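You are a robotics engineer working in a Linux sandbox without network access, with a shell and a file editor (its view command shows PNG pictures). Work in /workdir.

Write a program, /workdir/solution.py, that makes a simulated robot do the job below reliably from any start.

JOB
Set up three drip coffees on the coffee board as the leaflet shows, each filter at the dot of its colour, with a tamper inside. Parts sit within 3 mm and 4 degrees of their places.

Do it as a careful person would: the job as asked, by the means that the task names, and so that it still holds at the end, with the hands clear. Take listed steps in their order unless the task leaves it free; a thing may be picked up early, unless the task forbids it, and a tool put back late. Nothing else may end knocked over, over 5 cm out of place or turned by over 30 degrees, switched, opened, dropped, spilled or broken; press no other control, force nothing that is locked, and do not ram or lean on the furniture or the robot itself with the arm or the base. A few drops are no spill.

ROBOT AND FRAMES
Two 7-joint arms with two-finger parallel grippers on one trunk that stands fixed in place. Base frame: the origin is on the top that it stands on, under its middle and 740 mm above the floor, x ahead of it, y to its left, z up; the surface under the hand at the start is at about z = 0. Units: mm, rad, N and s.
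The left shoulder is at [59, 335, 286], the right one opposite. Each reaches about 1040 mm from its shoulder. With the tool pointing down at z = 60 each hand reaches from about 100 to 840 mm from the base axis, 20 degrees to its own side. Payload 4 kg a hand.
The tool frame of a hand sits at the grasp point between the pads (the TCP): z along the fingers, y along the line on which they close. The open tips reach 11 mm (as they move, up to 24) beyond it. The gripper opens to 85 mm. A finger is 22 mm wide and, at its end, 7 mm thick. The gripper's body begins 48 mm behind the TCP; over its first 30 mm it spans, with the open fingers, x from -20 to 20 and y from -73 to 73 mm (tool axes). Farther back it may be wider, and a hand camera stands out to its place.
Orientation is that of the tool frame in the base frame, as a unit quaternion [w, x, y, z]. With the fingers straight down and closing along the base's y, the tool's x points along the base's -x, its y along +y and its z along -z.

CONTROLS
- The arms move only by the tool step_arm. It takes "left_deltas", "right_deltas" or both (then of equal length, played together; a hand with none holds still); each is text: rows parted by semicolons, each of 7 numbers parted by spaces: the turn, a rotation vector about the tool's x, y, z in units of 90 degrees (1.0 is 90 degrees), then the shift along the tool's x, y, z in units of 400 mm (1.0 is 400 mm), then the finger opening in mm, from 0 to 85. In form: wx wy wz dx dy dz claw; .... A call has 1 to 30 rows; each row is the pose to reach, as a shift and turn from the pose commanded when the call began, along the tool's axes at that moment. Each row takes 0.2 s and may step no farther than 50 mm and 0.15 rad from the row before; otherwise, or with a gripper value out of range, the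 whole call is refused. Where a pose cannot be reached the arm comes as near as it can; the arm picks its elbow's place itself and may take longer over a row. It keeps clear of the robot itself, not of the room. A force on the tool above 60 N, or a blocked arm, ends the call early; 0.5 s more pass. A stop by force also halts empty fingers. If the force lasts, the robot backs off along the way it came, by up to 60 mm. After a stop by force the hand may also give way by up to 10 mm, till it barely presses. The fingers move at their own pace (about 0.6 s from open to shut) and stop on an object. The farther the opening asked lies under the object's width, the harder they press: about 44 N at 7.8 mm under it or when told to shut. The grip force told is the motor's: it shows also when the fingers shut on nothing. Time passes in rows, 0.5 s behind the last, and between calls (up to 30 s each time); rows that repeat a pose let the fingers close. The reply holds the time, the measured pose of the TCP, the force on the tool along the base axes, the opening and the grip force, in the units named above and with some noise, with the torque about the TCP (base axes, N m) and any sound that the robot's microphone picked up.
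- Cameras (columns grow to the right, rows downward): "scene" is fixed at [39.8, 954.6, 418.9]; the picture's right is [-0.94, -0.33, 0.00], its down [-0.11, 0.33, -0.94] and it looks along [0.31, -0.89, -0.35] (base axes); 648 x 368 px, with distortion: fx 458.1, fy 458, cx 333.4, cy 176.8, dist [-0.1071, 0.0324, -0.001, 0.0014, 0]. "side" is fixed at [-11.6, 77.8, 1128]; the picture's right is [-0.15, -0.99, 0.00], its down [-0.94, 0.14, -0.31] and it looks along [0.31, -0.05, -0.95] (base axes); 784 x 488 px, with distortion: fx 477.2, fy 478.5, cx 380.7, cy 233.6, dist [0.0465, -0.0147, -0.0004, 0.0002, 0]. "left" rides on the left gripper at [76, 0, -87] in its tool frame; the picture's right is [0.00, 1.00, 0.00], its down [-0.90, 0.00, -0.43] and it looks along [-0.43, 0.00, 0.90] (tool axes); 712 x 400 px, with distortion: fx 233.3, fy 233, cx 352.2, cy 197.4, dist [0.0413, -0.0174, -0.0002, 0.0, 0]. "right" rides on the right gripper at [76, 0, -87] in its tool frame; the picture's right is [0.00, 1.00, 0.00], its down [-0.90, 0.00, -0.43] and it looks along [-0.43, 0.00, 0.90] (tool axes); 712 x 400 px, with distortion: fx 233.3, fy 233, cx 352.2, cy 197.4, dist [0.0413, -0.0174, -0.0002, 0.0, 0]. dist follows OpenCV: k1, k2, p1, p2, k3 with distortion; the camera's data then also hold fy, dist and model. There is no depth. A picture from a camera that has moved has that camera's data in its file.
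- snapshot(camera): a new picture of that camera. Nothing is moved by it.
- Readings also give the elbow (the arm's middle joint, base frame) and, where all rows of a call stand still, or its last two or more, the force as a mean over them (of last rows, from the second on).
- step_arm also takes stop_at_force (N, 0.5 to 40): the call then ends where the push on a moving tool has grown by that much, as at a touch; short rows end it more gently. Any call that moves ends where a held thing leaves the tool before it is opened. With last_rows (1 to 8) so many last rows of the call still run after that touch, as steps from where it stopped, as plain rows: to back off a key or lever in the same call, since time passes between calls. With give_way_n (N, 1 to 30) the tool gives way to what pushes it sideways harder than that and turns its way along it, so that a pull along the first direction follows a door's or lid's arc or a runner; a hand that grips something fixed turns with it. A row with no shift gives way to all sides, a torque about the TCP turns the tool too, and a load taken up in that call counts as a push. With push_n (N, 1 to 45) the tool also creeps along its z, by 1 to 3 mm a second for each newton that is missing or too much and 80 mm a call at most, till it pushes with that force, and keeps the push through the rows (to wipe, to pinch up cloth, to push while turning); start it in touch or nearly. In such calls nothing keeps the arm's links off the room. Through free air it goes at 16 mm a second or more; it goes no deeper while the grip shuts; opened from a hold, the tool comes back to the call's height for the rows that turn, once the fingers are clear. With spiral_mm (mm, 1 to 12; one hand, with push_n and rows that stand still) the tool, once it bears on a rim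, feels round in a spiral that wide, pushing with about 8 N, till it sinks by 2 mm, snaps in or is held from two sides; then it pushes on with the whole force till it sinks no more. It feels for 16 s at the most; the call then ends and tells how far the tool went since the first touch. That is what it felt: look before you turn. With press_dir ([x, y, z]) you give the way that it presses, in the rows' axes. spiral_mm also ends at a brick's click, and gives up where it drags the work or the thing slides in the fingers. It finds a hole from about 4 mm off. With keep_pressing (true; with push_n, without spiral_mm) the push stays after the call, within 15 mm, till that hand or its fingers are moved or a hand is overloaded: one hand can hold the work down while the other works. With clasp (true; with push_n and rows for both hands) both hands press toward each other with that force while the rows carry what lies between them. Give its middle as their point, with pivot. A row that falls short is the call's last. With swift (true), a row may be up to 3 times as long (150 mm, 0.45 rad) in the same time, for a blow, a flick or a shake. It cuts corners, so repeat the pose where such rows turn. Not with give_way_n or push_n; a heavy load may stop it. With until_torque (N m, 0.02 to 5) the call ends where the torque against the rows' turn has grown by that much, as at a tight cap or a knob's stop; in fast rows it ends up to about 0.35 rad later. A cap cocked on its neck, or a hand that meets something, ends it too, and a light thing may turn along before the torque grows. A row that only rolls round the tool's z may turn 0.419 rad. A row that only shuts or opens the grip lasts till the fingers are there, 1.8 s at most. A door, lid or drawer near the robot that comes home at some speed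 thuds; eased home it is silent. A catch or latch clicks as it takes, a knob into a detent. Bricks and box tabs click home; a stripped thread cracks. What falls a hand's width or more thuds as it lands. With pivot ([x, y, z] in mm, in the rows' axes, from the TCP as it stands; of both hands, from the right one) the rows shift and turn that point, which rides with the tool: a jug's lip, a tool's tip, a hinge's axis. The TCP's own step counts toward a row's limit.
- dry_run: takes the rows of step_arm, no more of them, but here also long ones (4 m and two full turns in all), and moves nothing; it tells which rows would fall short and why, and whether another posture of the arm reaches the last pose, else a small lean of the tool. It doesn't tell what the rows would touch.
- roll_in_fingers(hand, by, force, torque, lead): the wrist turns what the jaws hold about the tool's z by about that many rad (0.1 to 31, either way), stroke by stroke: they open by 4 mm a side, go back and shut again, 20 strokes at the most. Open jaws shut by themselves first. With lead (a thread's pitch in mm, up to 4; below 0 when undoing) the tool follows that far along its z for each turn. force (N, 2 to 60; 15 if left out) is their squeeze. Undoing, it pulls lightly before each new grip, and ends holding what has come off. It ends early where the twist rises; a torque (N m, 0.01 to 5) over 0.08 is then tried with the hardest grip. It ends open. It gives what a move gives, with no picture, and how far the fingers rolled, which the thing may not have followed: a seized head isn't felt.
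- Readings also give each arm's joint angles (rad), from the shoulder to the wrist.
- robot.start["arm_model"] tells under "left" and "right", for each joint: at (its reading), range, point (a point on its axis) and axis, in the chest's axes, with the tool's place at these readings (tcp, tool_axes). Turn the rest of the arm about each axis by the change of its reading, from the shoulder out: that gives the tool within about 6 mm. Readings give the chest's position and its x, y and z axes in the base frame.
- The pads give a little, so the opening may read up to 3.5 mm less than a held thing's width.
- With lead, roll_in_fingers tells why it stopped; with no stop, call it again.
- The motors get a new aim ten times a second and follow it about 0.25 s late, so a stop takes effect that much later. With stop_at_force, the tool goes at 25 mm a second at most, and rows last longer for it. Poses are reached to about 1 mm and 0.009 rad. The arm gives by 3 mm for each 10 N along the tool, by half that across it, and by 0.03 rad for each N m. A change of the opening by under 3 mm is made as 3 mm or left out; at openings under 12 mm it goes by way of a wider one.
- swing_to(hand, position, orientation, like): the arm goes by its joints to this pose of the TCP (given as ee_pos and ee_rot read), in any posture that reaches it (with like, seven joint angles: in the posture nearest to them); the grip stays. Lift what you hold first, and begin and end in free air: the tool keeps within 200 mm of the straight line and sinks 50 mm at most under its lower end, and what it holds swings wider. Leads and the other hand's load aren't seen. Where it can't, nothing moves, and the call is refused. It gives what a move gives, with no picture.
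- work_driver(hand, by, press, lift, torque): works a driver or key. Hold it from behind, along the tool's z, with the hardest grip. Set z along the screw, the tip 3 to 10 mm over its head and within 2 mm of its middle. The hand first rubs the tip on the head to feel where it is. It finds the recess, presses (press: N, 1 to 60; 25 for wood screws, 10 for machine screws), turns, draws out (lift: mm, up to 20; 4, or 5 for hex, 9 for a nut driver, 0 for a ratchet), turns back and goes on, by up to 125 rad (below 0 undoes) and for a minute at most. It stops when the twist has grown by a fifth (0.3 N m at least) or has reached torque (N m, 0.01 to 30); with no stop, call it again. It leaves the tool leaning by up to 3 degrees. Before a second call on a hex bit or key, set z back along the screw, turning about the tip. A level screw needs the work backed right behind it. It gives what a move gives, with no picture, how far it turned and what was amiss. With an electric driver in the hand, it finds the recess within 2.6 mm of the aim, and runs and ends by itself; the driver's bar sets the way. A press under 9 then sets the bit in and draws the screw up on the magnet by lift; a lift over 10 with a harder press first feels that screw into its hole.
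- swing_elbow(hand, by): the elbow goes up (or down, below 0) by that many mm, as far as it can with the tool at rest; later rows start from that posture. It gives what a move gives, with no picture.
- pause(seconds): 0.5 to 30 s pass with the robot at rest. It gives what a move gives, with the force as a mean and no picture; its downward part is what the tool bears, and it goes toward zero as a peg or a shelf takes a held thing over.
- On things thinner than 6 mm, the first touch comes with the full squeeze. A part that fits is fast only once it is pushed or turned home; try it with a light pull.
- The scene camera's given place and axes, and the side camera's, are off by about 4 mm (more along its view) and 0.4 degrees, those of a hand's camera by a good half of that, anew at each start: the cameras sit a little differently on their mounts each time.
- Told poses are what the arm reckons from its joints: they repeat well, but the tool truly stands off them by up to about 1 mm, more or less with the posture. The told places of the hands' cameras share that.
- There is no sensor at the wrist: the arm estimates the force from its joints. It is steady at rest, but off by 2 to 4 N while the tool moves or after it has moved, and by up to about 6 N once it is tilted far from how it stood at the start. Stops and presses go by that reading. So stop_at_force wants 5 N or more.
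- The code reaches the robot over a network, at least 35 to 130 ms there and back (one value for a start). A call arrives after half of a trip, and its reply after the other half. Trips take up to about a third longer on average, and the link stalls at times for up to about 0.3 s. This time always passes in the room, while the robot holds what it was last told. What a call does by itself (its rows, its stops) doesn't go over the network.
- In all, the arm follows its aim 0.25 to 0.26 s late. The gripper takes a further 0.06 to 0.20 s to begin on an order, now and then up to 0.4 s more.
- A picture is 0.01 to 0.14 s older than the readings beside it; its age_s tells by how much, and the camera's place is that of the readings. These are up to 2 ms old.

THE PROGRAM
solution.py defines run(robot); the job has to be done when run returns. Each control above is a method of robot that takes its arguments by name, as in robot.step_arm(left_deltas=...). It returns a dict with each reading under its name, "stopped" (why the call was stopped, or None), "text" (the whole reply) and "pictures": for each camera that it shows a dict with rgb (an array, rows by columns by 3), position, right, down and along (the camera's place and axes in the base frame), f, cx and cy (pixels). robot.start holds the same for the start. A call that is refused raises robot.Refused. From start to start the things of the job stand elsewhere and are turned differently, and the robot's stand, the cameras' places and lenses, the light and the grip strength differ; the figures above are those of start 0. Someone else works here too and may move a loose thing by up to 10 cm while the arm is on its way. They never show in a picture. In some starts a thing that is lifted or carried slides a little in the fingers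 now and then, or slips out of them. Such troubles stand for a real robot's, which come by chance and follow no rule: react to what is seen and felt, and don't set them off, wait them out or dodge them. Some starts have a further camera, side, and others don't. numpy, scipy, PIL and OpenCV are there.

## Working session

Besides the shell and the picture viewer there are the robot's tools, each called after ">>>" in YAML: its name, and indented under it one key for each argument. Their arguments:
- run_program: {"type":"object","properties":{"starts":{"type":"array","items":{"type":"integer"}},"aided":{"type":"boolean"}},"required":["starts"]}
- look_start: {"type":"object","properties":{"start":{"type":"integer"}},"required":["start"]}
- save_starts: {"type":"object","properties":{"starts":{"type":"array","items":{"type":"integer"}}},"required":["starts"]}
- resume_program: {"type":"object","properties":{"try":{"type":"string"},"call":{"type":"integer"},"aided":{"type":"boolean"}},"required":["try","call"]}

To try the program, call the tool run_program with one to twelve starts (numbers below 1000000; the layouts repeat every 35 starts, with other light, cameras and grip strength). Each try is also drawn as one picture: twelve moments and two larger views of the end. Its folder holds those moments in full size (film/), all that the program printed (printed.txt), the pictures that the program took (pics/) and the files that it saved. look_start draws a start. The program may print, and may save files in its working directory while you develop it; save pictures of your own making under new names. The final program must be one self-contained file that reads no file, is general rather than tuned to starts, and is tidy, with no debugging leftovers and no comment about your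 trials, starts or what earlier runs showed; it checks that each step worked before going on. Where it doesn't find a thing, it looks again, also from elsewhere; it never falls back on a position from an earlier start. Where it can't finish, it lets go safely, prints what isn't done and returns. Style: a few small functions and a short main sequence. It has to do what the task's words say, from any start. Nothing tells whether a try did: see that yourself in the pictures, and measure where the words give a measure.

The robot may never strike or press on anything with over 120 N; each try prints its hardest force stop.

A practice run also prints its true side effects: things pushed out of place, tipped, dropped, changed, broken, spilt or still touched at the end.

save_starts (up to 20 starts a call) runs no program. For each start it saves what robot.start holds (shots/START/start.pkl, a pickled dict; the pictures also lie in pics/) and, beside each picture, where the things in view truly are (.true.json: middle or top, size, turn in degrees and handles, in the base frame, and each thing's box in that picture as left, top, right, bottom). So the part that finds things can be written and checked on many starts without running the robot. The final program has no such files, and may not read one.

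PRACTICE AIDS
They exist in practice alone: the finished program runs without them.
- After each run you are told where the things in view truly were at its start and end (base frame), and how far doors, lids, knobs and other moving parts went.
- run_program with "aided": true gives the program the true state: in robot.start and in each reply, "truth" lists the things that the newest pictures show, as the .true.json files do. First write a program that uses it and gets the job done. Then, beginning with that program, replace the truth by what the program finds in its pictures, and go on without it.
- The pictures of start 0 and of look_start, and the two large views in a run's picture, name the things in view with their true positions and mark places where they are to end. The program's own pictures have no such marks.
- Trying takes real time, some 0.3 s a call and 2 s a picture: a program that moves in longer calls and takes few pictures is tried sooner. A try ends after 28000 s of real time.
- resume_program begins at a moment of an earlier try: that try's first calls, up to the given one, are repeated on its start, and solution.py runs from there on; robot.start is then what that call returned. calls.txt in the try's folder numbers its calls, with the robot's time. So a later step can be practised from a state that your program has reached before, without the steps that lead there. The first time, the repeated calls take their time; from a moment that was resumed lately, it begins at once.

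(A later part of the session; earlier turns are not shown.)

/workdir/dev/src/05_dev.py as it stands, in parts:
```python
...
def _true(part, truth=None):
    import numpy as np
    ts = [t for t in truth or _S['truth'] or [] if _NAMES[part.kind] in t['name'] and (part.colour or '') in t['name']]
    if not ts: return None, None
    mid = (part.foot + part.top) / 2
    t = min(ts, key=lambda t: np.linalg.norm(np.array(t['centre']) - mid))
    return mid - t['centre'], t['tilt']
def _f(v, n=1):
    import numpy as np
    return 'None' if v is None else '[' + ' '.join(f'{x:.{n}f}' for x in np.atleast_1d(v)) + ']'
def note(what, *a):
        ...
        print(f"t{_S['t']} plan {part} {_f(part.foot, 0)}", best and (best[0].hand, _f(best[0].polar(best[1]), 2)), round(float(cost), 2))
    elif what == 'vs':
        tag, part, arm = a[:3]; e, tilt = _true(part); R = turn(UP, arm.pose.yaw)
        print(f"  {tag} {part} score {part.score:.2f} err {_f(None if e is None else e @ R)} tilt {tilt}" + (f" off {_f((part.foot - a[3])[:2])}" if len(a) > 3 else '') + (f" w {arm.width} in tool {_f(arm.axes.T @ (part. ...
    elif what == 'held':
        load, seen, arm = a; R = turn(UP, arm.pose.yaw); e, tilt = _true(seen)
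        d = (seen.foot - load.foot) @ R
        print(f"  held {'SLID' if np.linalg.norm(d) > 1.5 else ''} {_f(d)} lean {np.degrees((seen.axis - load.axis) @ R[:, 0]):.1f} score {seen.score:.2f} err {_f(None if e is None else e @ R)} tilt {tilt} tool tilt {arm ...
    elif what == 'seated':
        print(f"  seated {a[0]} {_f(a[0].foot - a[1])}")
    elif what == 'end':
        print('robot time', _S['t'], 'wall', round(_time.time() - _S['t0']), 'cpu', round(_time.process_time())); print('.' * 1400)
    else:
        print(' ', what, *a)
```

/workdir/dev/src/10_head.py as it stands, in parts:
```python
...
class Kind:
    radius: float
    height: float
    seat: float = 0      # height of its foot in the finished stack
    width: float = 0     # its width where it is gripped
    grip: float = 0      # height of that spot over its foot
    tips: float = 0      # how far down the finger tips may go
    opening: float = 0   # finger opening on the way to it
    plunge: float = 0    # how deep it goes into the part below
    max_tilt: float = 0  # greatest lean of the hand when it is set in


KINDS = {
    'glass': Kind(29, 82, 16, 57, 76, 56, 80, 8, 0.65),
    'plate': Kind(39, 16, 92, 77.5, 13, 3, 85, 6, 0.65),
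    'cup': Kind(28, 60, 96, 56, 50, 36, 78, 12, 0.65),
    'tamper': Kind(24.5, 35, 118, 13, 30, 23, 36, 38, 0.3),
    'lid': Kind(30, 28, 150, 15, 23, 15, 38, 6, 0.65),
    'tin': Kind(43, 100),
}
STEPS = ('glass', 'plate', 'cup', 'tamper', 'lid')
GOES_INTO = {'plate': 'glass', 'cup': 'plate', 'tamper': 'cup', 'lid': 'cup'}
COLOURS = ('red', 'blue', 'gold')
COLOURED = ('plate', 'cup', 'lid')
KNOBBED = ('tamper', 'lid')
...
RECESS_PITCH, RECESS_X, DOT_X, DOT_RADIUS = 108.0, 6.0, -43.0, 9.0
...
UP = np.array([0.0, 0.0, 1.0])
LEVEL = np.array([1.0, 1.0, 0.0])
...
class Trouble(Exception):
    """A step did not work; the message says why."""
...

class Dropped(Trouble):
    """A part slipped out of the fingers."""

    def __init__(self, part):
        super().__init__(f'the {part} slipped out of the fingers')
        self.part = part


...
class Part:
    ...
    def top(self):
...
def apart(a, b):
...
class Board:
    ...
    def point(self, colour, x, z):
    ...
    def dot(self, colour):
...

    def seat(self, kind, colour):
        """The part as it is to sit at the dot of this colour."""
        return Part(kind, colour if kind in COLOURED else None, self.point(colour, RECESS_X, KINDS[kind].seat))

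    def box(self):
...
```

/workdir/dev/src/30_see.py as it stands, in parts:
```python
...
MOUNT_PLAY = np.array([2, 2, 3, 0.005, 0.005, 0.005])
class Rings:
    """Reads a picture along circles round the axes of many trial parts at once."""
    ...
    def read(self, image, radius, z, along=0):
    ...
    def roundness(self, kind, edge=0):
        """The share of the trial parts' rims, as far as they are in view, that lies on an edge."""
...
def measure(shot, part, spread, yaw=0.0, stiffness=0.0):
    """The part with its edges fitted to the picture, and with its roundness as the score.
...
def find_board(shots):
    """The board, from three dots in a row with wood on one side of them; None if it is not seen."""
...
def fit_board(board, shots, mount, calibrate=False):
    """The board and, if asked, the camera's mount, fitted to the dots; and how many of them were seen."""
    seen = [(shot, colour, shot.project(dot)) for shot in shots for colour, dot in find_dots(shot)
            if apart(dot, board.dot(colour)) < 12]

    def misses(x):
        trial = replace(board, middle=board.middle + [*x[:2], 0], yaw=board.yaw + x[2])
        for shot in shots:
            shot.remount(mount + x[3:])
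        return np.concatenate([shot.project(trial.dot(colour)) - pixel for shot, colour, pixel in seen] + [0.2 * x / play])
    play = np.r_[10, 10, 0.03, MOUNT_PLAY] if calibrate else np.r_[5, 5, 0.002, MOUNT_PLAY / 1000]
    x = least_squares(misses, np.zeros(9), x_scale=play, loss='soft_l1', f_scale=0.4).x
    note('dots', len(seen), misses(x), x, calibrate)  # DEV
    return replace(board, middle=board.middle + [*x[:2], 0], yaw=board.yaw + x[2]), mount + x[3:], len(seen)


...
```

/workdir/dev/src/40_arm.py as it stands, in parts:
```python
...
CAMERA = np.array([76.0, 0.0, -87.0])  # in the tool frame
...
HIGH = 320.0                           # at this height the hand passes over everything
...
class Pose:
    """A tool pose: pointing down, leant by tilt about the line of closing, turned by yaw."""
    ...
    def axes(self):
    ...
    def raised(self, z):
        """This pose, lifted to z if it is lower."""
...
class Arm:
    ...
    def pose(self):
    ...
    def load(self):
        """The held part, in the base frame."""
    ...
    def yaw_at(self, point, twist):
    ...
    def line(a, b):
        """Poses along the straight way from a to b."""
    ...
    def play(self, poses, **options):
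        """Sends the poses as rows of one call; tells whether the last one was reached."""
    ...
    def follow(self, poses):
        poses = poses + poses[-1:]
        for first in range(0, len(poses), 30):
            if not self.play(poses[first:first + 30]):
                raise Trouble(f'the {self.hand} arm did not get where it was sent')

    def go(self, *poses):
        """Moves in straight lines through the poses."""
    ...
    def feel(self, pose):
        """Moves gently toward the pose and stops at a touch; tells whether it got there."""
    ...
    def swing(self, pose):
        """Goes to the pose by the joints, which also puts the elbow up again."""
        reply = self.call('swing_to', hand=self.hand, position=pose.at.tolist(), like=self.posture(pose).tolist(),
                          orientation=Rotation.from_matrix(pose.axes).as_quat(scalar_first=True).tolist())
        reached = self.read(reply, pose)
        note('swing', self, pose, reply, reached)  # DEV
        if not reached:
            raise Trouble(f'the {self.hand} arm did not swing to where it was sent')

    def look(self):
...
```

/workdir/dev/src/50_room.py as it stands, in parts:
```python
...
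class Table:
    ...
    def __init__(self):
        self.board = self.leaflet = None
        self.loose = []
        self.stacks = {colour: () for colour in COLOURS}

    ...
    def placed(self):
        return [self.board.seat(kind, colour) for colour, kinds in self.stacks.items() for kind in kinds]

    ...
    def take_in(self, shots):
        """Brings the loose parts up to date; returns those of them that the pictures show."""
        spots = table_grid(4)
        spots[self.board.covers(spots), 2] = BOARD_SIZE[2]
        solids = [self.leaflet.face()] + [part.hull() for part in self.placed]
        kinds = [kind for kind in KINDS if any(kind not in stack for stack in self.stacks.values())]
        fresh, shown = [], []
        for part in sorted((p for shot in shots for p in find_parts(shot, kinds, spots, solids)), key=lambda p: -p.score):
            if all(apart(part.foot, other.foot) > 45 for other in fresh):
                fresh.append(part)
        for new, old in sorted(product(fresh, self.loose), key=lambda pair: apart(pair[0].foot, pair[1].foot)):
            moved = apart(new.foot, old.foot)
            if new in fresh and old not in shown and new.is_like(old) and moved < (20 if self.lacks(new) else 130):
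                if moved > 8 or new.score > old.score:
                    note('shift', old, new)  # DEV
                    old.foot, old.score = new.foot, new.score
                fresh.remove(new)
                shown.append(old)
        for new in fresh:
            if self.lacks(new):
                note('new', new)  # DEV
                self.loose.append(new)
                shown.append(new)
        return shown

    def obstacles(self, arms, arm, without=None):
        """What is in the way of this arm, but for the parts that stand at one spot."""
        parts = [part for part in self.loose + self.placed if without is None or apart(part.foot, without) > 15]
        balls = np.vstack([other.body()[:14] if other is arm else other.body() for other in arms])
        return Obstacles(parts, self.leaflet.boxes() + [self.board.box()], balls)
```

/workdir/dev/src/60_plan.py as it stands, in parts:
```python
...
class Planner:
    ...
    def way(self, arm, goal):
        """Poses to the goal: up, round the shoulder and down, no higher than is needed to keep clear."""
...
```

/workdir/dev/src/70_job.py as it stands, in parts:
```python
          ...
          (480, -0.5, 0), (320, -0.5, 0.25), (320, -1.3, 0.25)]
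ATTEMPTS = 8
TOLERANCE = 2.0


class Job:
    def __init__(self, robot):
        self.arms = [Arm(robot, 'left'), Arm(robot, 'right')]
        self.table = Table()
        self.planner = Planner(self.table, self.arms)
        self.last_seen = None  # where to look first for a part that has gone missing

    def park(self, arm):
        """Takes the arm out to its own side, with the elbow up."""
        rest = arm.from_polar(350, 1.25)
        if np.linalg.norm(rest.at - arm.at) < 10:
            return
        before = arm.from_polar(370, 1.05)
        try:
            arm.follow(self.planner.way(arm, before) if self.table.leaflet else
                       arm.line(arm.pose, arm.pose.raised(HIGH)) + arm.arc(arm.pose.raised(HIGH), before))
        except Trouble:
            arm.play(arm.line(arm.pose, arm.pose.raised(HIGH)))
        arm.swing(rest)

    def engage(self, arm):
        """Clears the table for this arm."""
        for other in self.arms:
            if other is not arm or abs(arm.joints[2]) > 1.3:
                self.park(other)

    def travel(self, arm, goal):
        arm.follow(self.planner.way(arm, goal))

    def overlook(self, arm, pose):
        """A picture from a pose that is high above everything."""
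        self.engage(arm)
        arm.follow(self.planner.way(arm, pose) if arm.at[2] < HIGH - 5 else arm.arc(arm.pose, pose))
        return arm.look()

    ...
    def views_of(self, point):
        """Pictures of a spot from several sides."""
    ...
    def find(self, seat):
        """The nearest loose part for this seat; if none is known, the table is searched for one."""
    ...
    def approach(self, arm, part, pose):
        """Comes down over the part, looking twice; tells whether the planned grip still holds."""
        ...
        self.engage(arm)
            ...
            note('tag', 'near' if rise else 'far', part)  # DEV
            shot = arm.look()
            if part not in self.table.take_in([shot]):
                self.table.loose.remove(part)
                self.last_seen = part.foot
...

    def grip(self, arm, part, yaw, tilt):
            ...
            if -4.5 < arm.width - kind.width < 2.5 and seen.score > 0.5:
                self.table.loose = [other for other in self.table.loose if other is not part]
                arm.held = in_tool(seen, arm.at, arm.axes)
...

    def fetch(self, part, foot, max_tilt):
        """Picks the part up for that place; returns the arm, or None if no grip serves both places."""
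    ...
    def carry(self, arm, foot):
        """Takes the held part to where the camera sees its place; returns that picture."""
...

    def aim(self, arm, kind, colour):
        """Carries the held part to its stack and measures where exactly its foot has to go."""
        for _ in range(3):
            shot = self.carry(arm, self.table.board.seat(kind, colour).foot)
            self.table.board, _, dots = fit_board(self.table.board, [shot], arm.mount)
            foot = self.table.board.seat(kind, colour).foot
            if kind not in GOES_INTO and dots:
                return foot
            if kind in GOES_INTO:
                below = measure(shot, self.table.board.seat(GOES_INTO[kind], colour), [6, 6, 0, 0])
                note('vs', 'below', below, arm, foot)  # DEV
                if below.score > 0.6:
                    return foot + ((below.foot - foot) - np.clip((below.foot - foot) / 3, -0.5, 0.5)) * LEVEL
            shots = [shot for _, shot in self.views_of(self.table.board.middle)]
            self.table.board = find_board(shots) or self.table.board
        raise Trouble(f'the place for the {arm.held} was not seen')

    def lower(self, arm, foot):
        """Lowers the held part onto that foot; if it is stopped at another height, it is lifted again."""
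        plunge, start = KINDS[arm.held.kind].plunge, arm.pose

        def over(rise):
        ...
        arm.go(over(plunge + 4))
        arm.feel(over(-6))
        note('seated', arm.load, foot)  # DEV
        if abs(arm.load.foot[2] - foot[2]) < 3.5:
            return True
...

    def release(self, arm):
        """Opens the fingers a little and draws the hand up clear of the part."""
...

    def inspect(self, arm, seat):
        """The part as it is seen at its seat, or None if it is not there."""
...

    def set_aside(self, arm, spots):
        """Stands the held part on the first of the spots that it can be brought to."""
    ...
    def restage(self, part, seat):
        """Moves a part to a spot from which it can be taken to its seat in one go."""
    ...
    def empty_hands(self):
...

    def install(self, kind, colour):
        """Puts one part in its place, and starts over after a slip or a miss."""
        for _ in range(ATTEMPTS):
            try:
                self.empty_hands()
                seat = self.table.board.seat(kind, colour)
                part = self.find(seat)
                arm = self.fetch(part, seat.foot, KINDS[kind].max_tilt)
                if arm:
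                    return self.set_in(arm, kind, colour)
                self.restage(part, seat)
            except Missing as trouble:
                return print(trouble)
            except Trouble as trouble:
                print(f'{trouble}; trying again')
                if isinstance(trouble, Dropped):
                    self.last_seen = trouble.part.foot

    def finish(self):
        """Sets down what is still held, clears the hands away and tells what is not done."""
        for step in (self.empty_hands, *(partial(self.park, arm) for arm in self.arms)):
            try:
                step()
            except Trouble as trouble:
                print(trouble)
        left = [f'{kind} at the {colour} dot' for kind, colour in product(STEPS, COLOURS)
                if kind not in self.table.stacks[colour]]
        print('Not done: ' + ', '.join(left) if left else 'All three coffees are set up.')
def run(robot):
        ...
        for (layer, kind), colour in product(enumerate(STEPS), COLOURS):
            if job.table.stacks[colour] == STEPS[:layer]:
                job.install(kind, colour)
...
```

```bash
cd /workdir/dev; python3 - <<'E'
def sub(p, old, new):
    s=open(p).read(); assert s.count(old)==1,(p,old,s.count(old)); open(p,'w').write(s.replace(old,new))
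def cut(p, a, b, new):
    s=open(p).read(); i=s.index(a); j=s.index(b,i) if b else len(s); open(p,'w').write(s[:i]+new+s[j:])
p='src/10_head.py'
cut(p,"    max_tilt: float = 0","STEPS =",'''    max_tilt: float = 0  # greatest lean of the hand when it is set in
    slack: float = 0     # how far off the middle of the part below it may be set
    limit: float = 0     # set farther than this from its place, it is set again


KINDS = {
    'glass': Kind(29, 82, 16, 57, 76, 56, 80, 8, 0.65, 0, 2.2),
    'plate': Kind(39, 16, 92, 77.5, 13, 3, 85, 6, 0.65, 2.5, 1.8),
    'cup': Kind(28, 60, 96, 56, 50, 36, 78, 12, 0.65, 1.5, 1.6),
    'tamper': Kind(24.5, 35, 118, 13, 30, 23, 36, 38, 0.3, 0.5, 2.3),
    'lid': Kind(30, 28, 150, 15, 23, 15, 38, 6, 0.65, 0.8, 2.3),
    'tin': Kind(43, 100),
}
''')
sub(p,'''class Dropped(Trouble):''','''class Stuck(Trouble):
    """An arm did not get where it was sent."""


class Dropped(Trouble):''')
sub(p,'''    def seat(self, kind, colour):
        """The part as it is to sit at the dot of this colour."""
        return Part(kind, colour if kind in COLOURED else None, self.point(colour, RECESS_X, KINDS[kind].seat))
''','''    def seat(self, kind, colour, offset=0):
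        """The part as it is to sit at the dot of this colour."""
        return Part(kind, colour if kind in COLOURED else None, self.point(colour, RECESS_X, KINDS[kind].seat) + offset)
''')
p='src/30_see.py'
sub(p,"np.r_[5, 5, 0.002, MOUNT_PLAY / 1000]","np.r_[5, 5, 0.01, MOUNT_PLAY / 1000]")
p='src/40_arm.py'
sub(p,"raise Trouble(f'the {self.hand} arm did not get where it was sent')","raise Stuck(f'the {self.hand} arm did not get where it was sent')")
sub(p,"raise Trouble(f'the {self.hand} arm did not swing to where it was sent')","raise Stuck(f'the {self.hand} arm did not swing to where it was sent')")
p='src/50_room.py'
sub(p,"self.stacks = {colour: () for colour in COLOURS}","self.stacks = {colour: {} for colour in COLOURS}  # by kind, how far each part sits off its place")
sub(p,"return [self.board.seat(kind, colour) for colour, kinds in self.stacks.items() for kind in kinds]","return [self.board.seat(kind, colour, stack[kind]) for colour, stack in self.stacks.items() for kind in stack]")
sub(p,"if moved > 8 or new.score > old.score:","if moved > 15 or new.score > old.score:")
sub(p,'''    def obstacles(self, arms''','''    def take_out(self, part):
        self.loose = [other for other in self.loose if other is not part]
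        for colour, stack in self.stacks.items():
            if apart(part.foot, self.board.seat(part.kind, colour).foot) < 15:
                stack.pop(part.kind, None)

    def obstacles(self, arms''')
p='src/70_job.py'
sub(p,"ATTEMPTS = 8\nTOLERANCE = 2.0\n","ATTEMPTS = 10\nTOLERANCE = 3.0\n")
sub(p,'''        self.last_seen = None  # where to look first for a part that has gone missing
''','''        self.active = self.arms[0]
        self.last_seen = None  # where a part was let go of or went missing
''')
sub(p,'''                self.park(other)

    def travel(self, arm, goal):
        arm.follow(self.planner.way(arm, goal))
''','''                self.park(other)
        self.active = arm

    def travel(self, arm, goal):
        try:
            arm.follow(self.planner.way(arm, goal))
        except Stuck:
            self.park(arm)
            arm.follow(self.planner.way(arm, goal))
''')
sub(p,'''        except Trouble:
            arm.play(arm.line(arm.pose, arm.pose.raised(HIGH)))''','''        except Stuck:
            arm.play(arm.line(arm.pose, arm.pose.raised(HIGH)))''')
sub(p,'''            shot = arm.look()
            if part not in self.table.take_in([shot]):
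''','''            shot, part.score = arm.look(), 0
            if part in self.table.loose and part not in self.table.take_in([shot]):
''')
sub(p,"self.table.loose = [other for other in self.table.loose if other is not part]","self.table.take_out(part)")
cut(p,"    def aim(self","    def lower(",'''    def aim(self, arm, kind, colour):
        """Carries the held part to its stack and measures where exactly its foot has to go."""
        for _ in range(3):
            shot = self.carry(arm, self.table.board.seat(kind, colour).foot)
            if kind in GOES_INTO:
                offset = self.table.stacks[colour][GOES_INTO[kind]]
                host = measure(shot, self.table.board.seat(GOES_INTO[kind], colour, offset), [6, 6, 0, 0])
                note('vs', 'below', host, arm, self.table.board.seat(kind, colour, offset).foot)  # DEV
                if host.score > 0.6:
                    centring = -offset / max(1, np.linalg.norm(offset) / KINDS[kind].slack)
                    return host.foot * LEVEL + centring + UP * KINDS[kind].seat
            else:
                self.table.board, _, dots = fit_board(self.table.board, [shot], arm.mount)
                if dots:
                    return self.table.board.seat(kind, colour).foot
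            shots = [shot for _, shot in self.views_of(self.table.board.middle)]
            self.table.board = find_board(shots) or self.table.board
        raise Trouble(f'the place for the {arm.held} was not seen')

''')
sub(p,'''        arm.feel(over(-6))
        note('seated', arm.load, foot)  # DEV
        if abs(arm.load.foot[2] - foot[2]) < 3.5:''','''        note('over', arm.load, foot, arm)  # DEV
        arm.feel(over(-6))
        note('seated', arm.load, foot, arm)  # DEV
        if abs(arm.load.foot[2] - foot[2]) < 2.5:''')
cut(p,"    def inspect(self","    def set_aside(",'''    def inspect(self, kind, colour):
        """Looks from above the dot whether the part is in its stack, and how far off its place."""
        arm, board = self.active, self.table.board
        eye = board.dot(colour) * LEVEL + UP * (max(board.seat(kind, colour).top[2] + 25, self.table.free_height) + 112)
        yaw = arm.side * max(arm.side * arm.yaw_at(board.seat(kind, colour).foot, 0.35), 0)
        self.travel(arm, Pose(eye - Pose(eye, yaw).axes @ CAMERA, yaw))
        note('tag', 'check', board.seat(kind, colour))  # DEV
        shot = arm.look()
        self.table.board = fit_board(board, [shot], arm.mount)[0]
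        seat = self.table.board.seat(kind, colour)
        seen = measure(shot, seat, [8, 8, 0, 0])
        if kind in KNOBBED:
            seen.score = Rings(shot, seen.foot[None]).roundness(kind, edge=1)[0]
        note('vs', 'check', seen, arm, seat.foot)  # DEV
        if seen.score > 0.6:
            self.table.stacks[colour][kind], self.last_seen = seen.foot - seat.foot, None

    def set_in(self, arm, kind, colour):
        """Sets the held part into its stack, taking aim anew if it catches on the way."""
        for _ in range(4):
            if self.lower(arm, self.aim(arm, kind, colour)):
                self.last_seen = arm.load.foot
                return self.release(arm)
        raise Trouble(f'the {arm.held} does not go into its place')

''')
cut(p,"    def install(self","    def finish(",'''    def install(self, kind, colour):
        """Puts one part in its place, and starts over until it is seen to sit true."""
        stack = self.table.stacks[colour]
        for attempt in range(ATTEMPTS):
            try:
                self.empty_hands()
                seat = self.table.board.seat(kind, colour)
                if self.last_seen is not None and apart(self.last_seen, seat.foot) < 40:
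                    self.inspect(kind, colour)
                if kind in stack and np.linalg.norm(stack[kind]) < min(KINDS[kind].limit + 0.15 * attempt, TOLERANCE):
                    return
                part = self.table.board.seat(kind, colour, stack[kind]) if kind in stack else self.find(seat)
                arm = self.fetch(part, seat.foot, KINDS[kind].max_tilt)
                if arm:
                    self.set_in(arm, kind, colour)
                elif kind not in stack:
                    self.restage(part, seat)
            except Missing as trouble:
                return print(trouble)
            except Trouble as trouble:
                print(f'{trouble}; trying again')
                if isinstance(trouble, Dropped):
                    self.last_seen = trouble.part.foot

''')
sub(p,"if kind not in self.table.stacks[colour]]","if np.linalg.norm(self.table.stacks[colour].get(kind, np.inf)) > TOLERANCE]")
sub(p,"if job.table.stacks[colour] == STEPS[:layer]:","if len(job.table.stacks[colour]) == layer:")
p='src/10_head.py'
for a,b in (('0, 2.2)','0, 2.0)'),('2.5, 1.8)','2.5, 1.7)'),('1.5, 1.6)','1.5, 1.4)'),('0.5, 2.3)','0.5, 2.1)'),('0.8, 2.3)','0.8, 2.1)')): sub(p,a,b)
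p='src/05_dev.py'
cut(p,"    elif what == 'seated':","    elif what == 'end':",'''    elif what in ('seated', 'over'):
        print(f"  {what} {a[0]} {_f(a[0].foot - a[1])}")
''')
sub(p,"    import numpy as np\n    if what in ('move', 'swing'):","""    import numpy as np
    if what in ('vs', 'held', 'seated', 'over'):
        def enc(x):
            if isinstance(x, Part): return dict(kind=x.kind, colour=x.colour, foot=x.foot.tolist(), axis=x.axis.tolist(), score=float(x.score))
            if isinstance(x, Arm): return dict(hand=x.hand, at=x.at.tolist(), axes=x.axes.tolist(), yaw=x.pose.yaw, tilt=x.pose.tilt, q=x.joints.tolist(), aim=x.aim_at.tolist())
            return x.tolist() if isinstance(x, np.ndarray) else x
        open('events.jsonl', 'a').write(_json.dumps([what, len(_LOG) - 1, *map(enc, a)]) + '\\n')
    if what in ('move', 'swing'):""")
sub(p,"print('robot time', _S['t'], 'wall', round(_time.time() - _S['t0']), 'cpu', round(_time.process_time())); print('.' * 1400)","print('robot time', _S['t'], 'wall', round(_time.time() - _S['t0']), 'cpu', round(_time.process_time())); print(' ' * 2000 + '.')")
E
./build.sh; grep -n "last_seen" src/70_job.py
```

```text
1296 /workdir/solution.py
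15:        self.last_seen = None  # where a part was let go of or went missing
112:        hint, self.last_seen = self.last_seen, None
139:                self.last_seen = part.foot
258:            self.table.stacks[colour][kind], self.last_seen = seen.foot - seat.foot, None
264:                self.last_seen = arm.load.foot
303:                if self.last_seen is not None and apart(self.last_seen, seat.foot) < 40:
318:                    self.last_seen = trouble.part.foot
```

>>> run_program:
  starts: [0,7,8,9,10,11,12,15,16,17]
  aided: true

```text
start 0: the program ran to its end; ended at 516 s after 353 calls; force stops 0; side effects: none; picture: runs/011_start0/film.png
truly, at the start (base frame, mm): small coffee glass middle [206.0, 243.0, 41.0], turned -156.0 degrees; red drip plate middle [378.0, 434.0, 8.0], turned 30.0 degrees; red filter cup middle [486.0, -100.0, 30.0], turned 115.0 degrees; coffee tamper middle [300.0, -306.0, 18.0], turned 35.0 degrees; red filter lid middle [365.0, -145.0, 14.0], turned -10.0 degrees; small coffee glass middle [459.0, 195.0, 41.0], turned 144.0 degrees; blue drip plate middle [501.0, 484.0, 8.0], turned -78.0 degrees; blue filter cup middle [255.0, -156.0, 30.0], turned 155.0 degrees; coffee tamper middle [396.0, -307.0, 18.0], turned -157.0 degrees; blue filter lid middle [647.0, -153.0, 14.0], turned -169.0 degrees; small coffee glass middle [488.0, 80.0, 41.0], turned -146.0 degrees; gold drip plate middle [207.0, 380.0, 8.0], turned 68.0 degrees; gold filter cup middle [95.0, -70.0, 30.0], turned 4.0 degrees; coffee tamper middle [482.0, -403.0, 18.0], turned -96.0 degrees; gold filter lid middle [253.0, -453.0, 14.0], turned 7.0 degrees; leaflet middle [656.0, 134.0, 133.0], turned -91.0 degrees
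truly, at the end (base frame, mm): small coffee glass middle [345.0, -9.0, 57.0], turned 170.0 degrees; red drip plate middle [346.0, 209.0, 100.0], turned 20.0 degrees; red filter cup middle [345.0, 209.0, 126.0], turned 137.0 degrees; coffee tamper middle [346.0, 209.0, 136.0], turned 46.0 degrees; red filter lid middle [346.0, 209.0, 164.0], turned 36.0 degrees; small coffee glass middle [344.0, 208.0, 57.0], turned 154.0 degrees; blue drip plate middle [345.0, 101.0, 100.0], turned -91.0 degrees; blue filter cup middle [344.0, 101.0, 126.0], turned -131.0 degrees; coffee tamper middle [344.0, 101.0, 136.0], turned -103.0 degrees; blue filter lid middle [345.0, 102.0, 164.0], turned -100.0 degrees; small coffee glass middle [344.0, 100.0, 57.0], turned -110.0 degrees; gold drip plate middle [346.0, -8.0, 100.0], turned -44.0 degrees; gold filter cup middle [344.0, -7.0, 126.0], turned 39.0 degrees; coffee tamper middle [344.0, -7.0, 136.0], turned -38.0 degrees; gold filter lid middle [345.0, -7.0, 164.0], turned 87.0 degrees
 score 1.00 err [-0.8 0.5 0.0] tilt 0 w 15.0 in tool [-4.7 0.9 41.4]
  held  [0.4 0.0 0.7] lean -0.5 score 1.00 err [0.9 -0.3 0.2] tilt 0 tool tilt 0.21
  below gold cup score 1.00 err [1.2 -0.1 0.0] tilt 0 off [0.6 0.3]
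  held  [0.8 0.6 0.8] lean -0.5 score 1.00 err [0.5 0.0 0.1] tilt 0 tool tilt 0.21
  over gold lid [0.2 0.2 9.5]
  seated gold lid [0.3 0.1 -0.6]
  check gold lid score 0.94 err [0.9 -0.0 0.0] tilt 0 off [0.9 0.8]
All three coffees are set up.
robot time 516.1 wall 803 cpu 47
                                                                                                                                                                                                                                                                                                                                                                                                                                                                                                                                                                                                                                                                                                                                                                                                                                                                                                                                                                                                                                                                                                                                                                                                                                                                                                                                                                                                                                                                                                                                                                                                                                                                                                                                                                                                                                                                                                                                                                                                                                                                                .

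start 7: the program ran to its end; ended at 744 s after 588 calls; force stops 0; side effects: none; picture: runs/011_start7/film.png
truly, at the start (base frame, mm): small coffee glass middle [198.0, 83.0, 41.0], turned 102.0 degrees; red drip plate middle [497.0, 235.0, 8.0], turned 176.0 degrees; red filter cup middle [462.0, -204.0, 30.0], turned -122.0 degrees; coffee tamper middle [252.0, -520.0, 18.0], turned 68.0 degrees; red filter lid middle [284.0, -334.0, 14.0], turned -11.0 degrees; small coffee glass middle [272.0, 269.0, 41.0], turned 166.0 degrees; blue drip plate middle [428.0, 422.0, 8.0], turned 159.0 degrees; blue filter cup middle [111.0, -113.0, 30.0], turned 46.0 degrees; coffee tamper middle [344.0, -532.0, 18.0], turned 141.0 degrees; blue filter lid middle [500.0, -537.0, 14.0], turned -130.0 degrees; small coffee glass middle [458.0, 120.0, 41.0], turned -17.0 degrees; gold drip plate middle [289.0, 416.0, 8.0], turned 43.0 degrees; gold filter cup middle [333.0, -234.0, 30.0], turned -109.0 degrees; coffee tamper middle [628.0, -334.0, 18.0], turned -155.0 degrees; gold filter lid middle [407.0, -334.0, 14.0], turned 133.0 degrees; leaflet middle [632.0, -50.0, 133.0], turned -89.0 degrees
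truly, at the end (base frame, mm): small coffee glass middle [343.0, 0.0, 57.0], turned 99.0 degrees; red drip plate middle [345.0, 109.0, 100.0], turned 150.0 degrees; red filter cup middle [345.0, 109.0, 126.0], turned -107.0 degrees; coffee tamper middle [340.0, 5.0, 136.0], turned 162.0 degrees; red filter lid middle [345.0, 109.0, 164.0], turned 47.0 degrees; small coffee glass middle [343.0, -109.0, 57.0], turned 110.0 degrees; blue drip plate middle [342.0, 2.0, 100.0], turned 81.0 degrees; blue filter cup middle [341.0, 4.0, 126.0], turned 34.0 degrees; coffee tamper middle [344.0, -108.0, 136.0], turned -146.0 degrees; blue filter lid middle [341.0, 5.0, 164.0], turned -61.0 degrees; small coffee glass middle [344.0, 108.0, 57.0], turned -28.0 degrees; gold drip plate middle [345.0, -109.0, 100.0], turned -49.0 degrees; gold filter cup middle [344.0, -109.0, 126.0], turned -102.0 degrees; coffee tamper middle [345.0, 109.0, 136.0], turned -82.0 degrees; gold filter lid middle [344.0, -109.0, 164.0], turned 139.0 degrees
0 err [1.3 -0.5 0.0] tilt 1 w 14.8 in tool [5.2 -0.1 41.0]
  held  [-0.2 -0.1 0.4] lean -0.1 score 0.99 err [0.5 -0.4 0.6] tilt 1 tool tilt -0.21
  below gold cup score 1.00 err [1.2 -0.6 0.0] tilt 0 off [1.2 -0.8]
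  held  [0.0 0.1 0.4] lean -0.1 score 0.98 err [1.0 0.3 -0.0] tilt 1 tool tilt -0.21
  over gold lid [0.3 -0.4 9.7]
  seated gold lid [0.5 -1.0 -0.3]
  check gold lid score 0.95 err [0.5 -0.6 0.0] tilt 0 off [0.1 -1.3]
Not done: lid at the blue dot
robot time 743.7 wall 1318 cpu 61
                                                                                                                                                                                                                                                                                                                                                                                                                                                                                                                                                                                                                                                                                                                                                                                                                                                                                                                                                                                                                                                                                                                                                                                                                                                                                                                                                                                                                                                                                                                                                                                                                                                                                                                                                                                                                                                                                                                                                                                                                                                                                .

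start 8: the program ran to its end; ended at 531 s after 358 calls; force stops 0; side effects: none; picture: runs/011_start8/film.png
truly, at the start (base frame, mm): small coffee glass middle [106.0, 70.0, 41.0], turned 156.0 degrees; red drip plate middle [478.0, 339.0, 8.0], turned -168.0 degrees; red filter cup middle [173.0, -240.0, 30.0], turned -173.0 degrees; coffee tamper middle [154.0, -597.0, 18.0], turned 55.0 degrees; red filter lid middle [206.0, -430.0, 14.0], turned -18.0 degrees; small coffee glass middle [422.0, 191.0, 41.0], turned -28.0 degrees; blue drip plate middle [321.0, 345.0, 8.0], turned 171.0 degrees; blue filter cup middle [306.0, -365.0, 30.0], turned -62.0 degrees; coffee tamper middle [345.0, -542.0, 18.0], turned 162.0 degrees; blue filter lid middle [488.0, -471.0, 14.0], turned -88.0 degrees; small coffee glass middle [479.0, -166.0, 41.0], turned 48.0 degrees; gold drip plate middle [155.0, 221.0, 8.0], turned -94.0 degrees; gold filter cup middle [196.0, -127.0, 30.0], turned 20.0 degrees; coffee tamper middle [663.0, -494.0, 18.0], turned -25.0 degrees; gold filter lid middle [386.0, -650.0, 14.0], turned -139.0 degrees; leaflet middle [652.0, -119.0, 133.0], turned -87.0 degrees
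truly, at the end (base frame, mm): small coffee glass middle [345.0, -206.0, 57.0], turned 35.0 degrees; red drip plate middle [343.0, 9.0, 100.0], turned 133.0 degrees; red filter cup middle [343.0, 8.0, 126.0], turned -157.0 degrees; coffee tamper middle [345.0, -209.0, 136.0], turned 149.0 degrees; red filter lid middle [343.0, 7.0, 164.0], turned 156.0 degrees; small coffee glass middle [344.0, 10.0, 57.0], turned -53.0 degrees; blue drip plate middle [345.0, -99.0, 100.0], turned 95.0 degrees; blue filter cup middle [345.0, -100.0, 126.0], turned -64.0 degrees; coffee tamper middle [342.0, 7.0, 136.0], turned -111.0 degrees; blue filter lid middle [345.0, -101.0, 164.0], turned -31.0 degrees; small coffee glass middle [344.0, -99.0, 57.0], turned 27.0 degrees; gold drip plate middle [345.0, -207.0, 100.0], turned 117.0 degrees; gold filter cup middle [345.0, -208.0, 126.0], turned 16.0 degrees; coffee tamper middle [345.0, -101.0, 136.0], turned 29.0 degrees; gold filter lid middle [344.0, -209.0, 164.0], turned -71.0 degrees
0.6 -0.2 0.0] tilt 1 w 14.7 in tool [0.2 -0.2 39.8]
  held  [-0.2 -1.0 -1.0] lean -0.2 score 1.00 err [0.3 -0.7 -0.2] tilt 1 tool tilt -0.00
  below gold cup score 1.00 err [0.5 -1.2 0.0] tilt 0 off [1.0 -0.6]
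  held  [-0.3 -0.9 -0.6] lean -0.1 score 0.99 err [-0.2 -0.5 -0.6] tilt 0 tool tilt -0.00
  over gold lid [-1.0 -0.4 9.4]
  seated gold lid [0.2 0.3 -0.0]
  check gold lid score 0.92 err [0.0 -0.7 0.0] tilt 0 off [-0.3 -0.8]
All three coffees are set up.
robot time 530.8 wall 800 cpu 46
                                                                                                                                                                                                                                                                                                                                                                                                                                                                                                                                                                                                                                                                                                                                                                                                                                                                                                                                                                                                                                                                                                                                                                                                                                                                                                                                                                                                                                                                                                                                                                                                                                                                                                                                                                                                                                                                                                                                                                                                                                                                                .

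start 9: the program ran to its end; ended at 544 s after 375 calls; force stops 0; side effects: none; picture: runs/011_start9/film.png
truly, at the start (base frame, mm): small coffee glass middle [142.0, -42.0, 41.0], turned -128.0 degrees; red drip plate middle [352.0, 308.0, 8.0], turned -58.0 degrees; red filter cup middle [478.0, -223.0, 30.0], turned -122.0 degrees; coffee tamper middle [278.0, -411.0, 18.0], turned 168.0 degrees; red filter lid middle [466.0, -313.0, 14.0], turned -5.0 degrees; small coffee glass middle [176.0, 213.0, 41.0], turned 87.0 degrees; blue drip plate middle [527.0, 357.0, 8.0], turned -125.0 degrees; blue filter cup middle [485.0, -124.0, 30.0], turned -91.0 degrees; coffee tamper middle [414.0, -537.0, 18.0], turned 103.0 degrees; blue filter lid middle [518.0, -421.0, 14.0], turned -94.0 degrees; small coffee glass middle [499.0, 143.0, 41.0], turned 167.0 degrees; gold drip plate middle [287.0, 439.0, 8.0], turned 32.0 degrees; gold filter cup middle [209.0, -523.0, 30.0], turned -30.0 degrees; coffee tamper middle [425.0, -451.0, 18.0], turned -59.0 degrees; gold filter lid middle [255.0, -260.0, 14.0], turned 111.0 degrees; leaflet middle [652.0, -53.0, 133.0], turned -91.0 degrees
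truly, at the end (base frame, mm): small coffee glass middle [343.0, 1.0, 57.0], turned -114.0 degrees; red drip plate middle [345.0, 109.0, 100.0], turned -106.0 degrees; red filter cup middle [344.0, 109.0, 126.0], turned 179.0 degrees; coffee tamper middle [345.0, 110.0, 136.0], turned -118.0 degrees; red filter lid middle [344.0, 110.0, 164.0], turned 74.0 degrees; small coffee glass middle [345.0, -109.0, 57.0], turned 136.0 degrees; blue drip plate middle [345.0, 1.0, 100.0], turned 138.0 degrees; blue filter cup middle [344.0, 1.0, 126.0], turned -94.0 degrees; coffee tamper middle [344.0, -107.0, 136.0], turned 174.0 degrees; blue filter lid middle [345.0, 1.0, 164.0], turned -34.0 degrees; small coffee glass middle [344.0, 107.0, 57.0], turned 152.0 degrees; gold drip plate middle [345.0, -107.0, 100.0], turned -64.0 degrees; gold filter cup middle [343.0, -108.0, 126.0], turned 45.0 degrees; coffee tamper middle [344.0, 1.0, 136.0], turned 9.0 degrees; gold filter lid middle [344.0, -107.0, 164.0], turned 129.0 degrees
 1.00 err [-0.9 1.0 0.0] tilt 0 w 14.8 in tool [-5.4 0.4 40.6]
  held  [0.0 0.2 -0.8] lean -0.2 score 1.00 err [-1.2 1.0 0.1] tilt 0 tool tilt 0.21
  below gold cup score 1.00 err [-0.9 0.2 0.0] tilt 0 off [-0.7 0.4]
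  held  [0.1 0.5 -0.4] lean -0.3 score 1.00 err [-0.7 0.5 0.1] tilt 0 tool tilt 0.21
  over gold lid [-0.1 -0.1 9.7]
  seated gold lid [0.5 0.6 0.2]
  check gold lid score 0.95 err [-0.9 0.4 0.0] tilt 0 off [-0.8 1.1]
All three coffees are set up.
robot time 544.1 wall 865 cpu 48
                                                                                                                                                                                                                                                                                                                                                                                                                                                                                                                                                                                                                                                                                                                                                                                                                                                                                                                                                                                                                                                                                                                                                                                                                                                                                                                                                                                                                                                                                                                                                                                                                                                                                                                                                                                                                                                                                                                                                                                                                                                                                .

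start 10: the program ran to its end; ended at 663 s after 474 calls; force stops 0; side effects: none; picture: runs/011_start10/film.png
truly, at the start (base frame, mm): small coffee glass middle [185.0, -39.0, 41.0], turned -89.0 degrees; red drip plate middle [193.0, 79.0, 8.0], turned -155.0 degrees; red filter cup middle [437.0, -235.0, 30.0], turned -142.0 degrees; coffee tamper middle [319.0, -392.0, 18.0], turned 20.0 degrees; red filter lid middle [551.0, -313.0, 14.0], turned -12.0 degrees; small coffee glass middle [458.0, 32.0, 41.0], turned 174.0 degrees; blue drip plate middle [391.0, 411.0, 8.0], turned -37.0 degrees; blue filter cup middle [98.0, -150.0, 30.0], turned 163.0 degrees; coffee tamper middle [416.0, -345.0, 18.0], turned 128.0 degrees; blue filter lid middle [463.0, -79.0, 14.0], turned -73.0 degrees; small coffee glass middle [449.0, 271.0, 41.0], turned 62.0 degrees; gold drip plate middle [299.0, 266.0, 8.0], turned -138.0 degrees; gold filter cup middle [326.0, -269.0, 30.0], turned -93.0 degrees; coffee tamper middle [662.0, -334.0, 18.0], turned -11.0 degrees; gold filter lid middle [157.0, -311.0, 14.0], turned -163.0 degrees; leaflet middle [654.0, -3.0, 133.0], turned -94.0 degrees
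truly, at the end (base frame, mm): small coffee glass middle [344.0, 0.0, 57.0], turned -82.0 degrees; red drip plate middle [343.0, 108.0, 100.0], turned -154.0 degrees; red filter cup middle [344.0, 106.0, 126.0], turned -100.0 degrees; coffee tamper middle [319.0, -392.0, 18.0], turned 20.0 degrees; red filter lid middle [344.0, 106.0, 164.0], turned 43.0 degrees; small coffee glass middle [458.0, -55.0, 26.0], turned 164.0 degrees; blue drip plate middle [346.0, -1.0, 100.0], turned -38.0 degrees; blue filter cup middle [347.0, -2.0, 126.0], turned 109.0 degrees; coffee tamper middle [344.0, 106.0, 136.0], turned -166.0 degrees; blue filter lid middle [498.0, -99.0, 14.0], turned -38.0 degrees; small coffee glass middle [344.0, 109.0, 57.0], turned 29.0 degrees; gold drip plate middle [299.0, 266.0, 8.0], turned -138.0 degrees; gold filter cup middle [326.0, -269.0, 30.0], turned -93.0 degrees; coffee tamper middle [662.0, -334.0, 18.0], turned -11.0 degrees; gold filter lid middle [157.0, -311.0, 14.0], turned -163.0 degrees
d cup score 1.00 err [0.5 0.4 0.0] tilt 0 off [0.9 -1.0]
  held  [-0.2 -0.6 -0.2] lean -0.1 score 0.99 err [-0.4 0.9 0.3] tilt 0 tool tilt 0.00
  over red lid [1.1 -0.0 9.7]
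  seated red lid [-0.1 -0.1 -0.1]
  check red lid score 0.97 err [-0.5 0.3 -0.0] tilt 0 off [0.3 -2.0]
Not done: glass at the gold dot, plate at the gold dot, cup at the blue dot, cup at the gold dot, tamper at the blue dot, tamper at the gold dot, lid at the blue dot, lid at the gold dot
robot time 662.8 wall 1083 cpu 80
                                                                                                                                                                                                                                                                                                                                                                                                                                                                                                                                                                                                                                                                                                                                                                                                                                                                                                                                                                                                                                                                                                                                                                                                                                                                                                                                                                                                                                                                                                                                                                                                                                                                                                                                                                                                                                                                                                                                                                                                                                                                                .

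start 11: the program ran to its end; ended at 799 s after 584 calls; force stops 0; side effects: none; picture: runs/011_start11/film.png
truly, at the start (base frame, mm): small coffee glass middle [449.0, 425.0, 41.0], turned -79.0 degrees; red drip plate middle [462.0, 233.0, 8.0], turned -16.0 degrees; red filter cup middle [301.0, -178.0, 30.0], turned 146.0 degrees; coffee tamper middle [241.0, -332.0, 18.0], turned -44.0 degrees; red filter lid middle [483.0, 121.0, 14.0], turned -123.0 degrees; small coffee glass middle [133.0, 212.0, 41.0], turned -91.0 degrees; blue drip plate middle [421.0, 530.0, 8.0], turned -82.0 degrees; blue filter cup middle [180.0, -146.0, 30.0], turned -178.0 degrees; coffee tamper middle [494.0, -297.0, 18.0], turned 54.0 degrees; blue filter lid middle [395.0, -296.0, 14.0], turned -66.0 degrees; small coffee glass middle [550.0, 413.0, 41.0], turned -35.0 degrees; gold drip plate middle [185.0, 365.0, 8.0], turned 26.0 degrees; gold filter cup middle [569.0, -140.0, 30.0], turned -40.0 degrees; coffee tamper middle [544.0, -407.0, 18.0], turned 153.0 degrees; gold filter lid middle [146.0, 14.0, 14.0], turned 23.0 degrees; leaflet middle [659.0, 131.0, 133.0], turned -89.0 degrees
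truly, at the end (base frame, mm): small coffee glass middle [344.0, 102.0, 57.0], turned -66.0 degrees; red drip plate middle [346.0, 208.0, 100.0], turned -129.0 degrees; red filter cup middle [349.0, 208.0, 126.0], turned -174.0 degrees; coffee tamper middle [344.0, 100.0, 136.0], turned -18.0 degrees; red filter lid middle [349.0, 208.0, 164.0], turned 83.0 degrees; small coffee glass middle [344.0, 208.0, 57.0], turned -126.0 degrees; blue drip plate middle [345.0, 100.0, 100.0], turned -104.0 degrees; blue filter cup middle [344.0, 100.0, 126.0], turned -159.0 degrees; coffee tamper middle [350.0, 208.0, 136.0], turned 66.0 degrees; blue filter lid middle [345.0, 100.0, 164.0], turned -43.0 degrees; small coffee glass middle [346.0, -8.0, 57.0], turned -139.0 degrees; gold drip plate middle [345.0, -8.0, 100.0], turned -98.0 degrees; gold filter cup middle [346.0, -8.0, 126.0], turned -108.0 degrees; coffee tamper middle [346.0, -8.0, 136.0], turned -149.0 degrees; gold filter lid middle [346.0, -8.0, 164.0], turned 53.0 degrees
.00 err [0.3 0.3 0.0] tilt 0 w 15.0 in tool [-0.3 -0.1 38.9]
  held  [-0.2 -0.7 -0.8] lean -0.1 score 1.00 err [0.6 -0.1 -0.4] tilt 0 tool tilt 0.00
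  below gold cup score 1.00 err [1.0 0.3 0.0] tilt 0 off [1.7 0.9]
  held  [-0.1 -0.7 -0.4] lean 0.0 score 0.99 err [0.2 -0.8 -0.7] tilt 0 tool tilt 0.00
  over gold lid [0.1 0.2 10.1]
  seated gold lid [0.2 -1.1 -0.4]
  check gold lid score 0.88 err [0.5 0.3 0.0] tilt 0 off [1.6 0.6]
Not done: lid at the red dot
robot time 798.9 wall 1349 cpu 69
                                                                                                                                                                                                                                                                                                                                                                                                                                                                                                                                                                                                                                                                                                                                                                                                                                                                                                                                                                                                                                                                                                                                                                                                                                                                                                                                                                                                                                                                                                                                                                                                                                                                                                                                                                                                                                                                                                                                                                                                                                                                                .

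start 12: the program ran to its end; ended at 946 s after 622 calls; force stops 0; side effects: ph plate red on the floor; picture: runs/011_start12/film.png
truly, at the start (base frame, mm): small coffee glass middle [214.0, -160.0, 41.0], turned -5.0 degrees; red drip plate middle [312.0, 192.0, 8.0], turned -102.0 degrees; red filter cup middle [483.0, -202.0, 30.0], turned 80.0 degrees; coffee tamper middle [200.0, -379.0, 18.0], turned 116.0 degrees; red filter lid middle [236.0, -597.0, 14.0], turned -15.0 degrees; small coffee glass middle [105.0, 104.0, 41.0], turned -82.0 degrees; blue drip plate middle [441.0, 234.0, 8.0], turned -84.0 degrees; blue filter cup middle [471.0, -358.0, 30.0], turned 29.0 degrees; coffee tamper middle [256.0, -508.0, 18.0], turned -84.0 degrees; blue filter lid middle [349.0, -351.0, 14.0], turned 163.0 degrees; small coffee glass middle [453.0, 43.0, 41.0], turned -13.0 degrees; gold drip plate middle [154.0, 196.0, 8.0], turned -176.0 degrees; gold filter cup middle [589.0, -394.0, 30.0], turned 118.0 degrees; coffee tamper middle [404.0, -592.0, 18.0], turned -38.0 degrees; gold filter lid middle [113.0, -207.0, 14.0], turned -169.0 degrees; leaflet middle [631.0, -27.0, 133.0], turned -89.0 degrees
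truly, at the end (base frame, mm): small coffee glass middle [344.0, -99.0, 57.0], turned -83.0 degrees; red drip plate middle [655.0, 660.0, -732.0], turned -112.0 degrees; red filter cup middle [483.0, -202.0, 30.0], turned 80.0 degrees; coffee tamper middle [345.0, -101.0, 136.0], turned 154.0 degrees; red filter lid middle [236.0, -597.0, 14.0], turned -15.0 degrees; small coffee glass middle [344.0, -207.0, 57.0], turned 157.0 degrees; blue drip plate middle [346.0, -100.0, 100.0], turned -131.0 degrees; blue filter cup middle [345.0, -101.0, 126.0], turned 17.0 degrees; coffee tamper middle [346.0, -208.0, 136.0], turned -18.0 degrees; blue filter lid middle [345.0, -100.0, 164.0], turned -154.0 degrees; small coffee glass middle [344.0, 8.0, 57.0], turned -26.0 degrees; gold drip plate middle [345.0, -207.0, 100.0], turned 58.0 degrees; gold filter cup middle [345.0, -207.0, 126.0], turned -30.0 degrees; coffee tamper middle [404.0, -592.0, 18.0], turned -38.0 degrees; gold filter lid middle [345.0, -208.0, 164.0], turned -79.0 degrees
 held  [0.2 0.2 0.4] lean -0.1 score 0.89 err [-0.7 0.9 0.7] tilt 1 tool tilt -0.42
  below gold cup score 0.99 err [0.9 0.3 0.0] tilt 0 off [0.4 0.3]
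  held  [0.1 0.5 -0.2] lean -0.2 score 0.89 err [-0.6 0.7 -0.5] tilt 1 tool tilt -0.42
  over gold lid [-0.2 0.1 10.1]
  seated gold lid [1.4 0.8 -0.2]
  check gold lid score 0.94 err [0.2 1.0 0.0] tilt 0 off [0.7 0.2]
Not done: plate at the red dot, cup at the red dot, tamper at the red dot, lid at the red dot
robot time 945.5 wall 1631 cpu 92
                                                                                                                                                                                                                                                                                                                                                                                                                                                                                                                                                                                                                                                                                                                                                                                                                                                                                                                                                                                                                                                                                                                                                                                                                                                                                                                                                                                                                                                                                                                                                                                                                                                                                                                                                                                                                                                                                                                                                                                                                                                                                .

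start 15: the program ran to its end; ended at 568 s after 379 calls; force stops 0; side effects: none; picture: runs/011_start15/film.png
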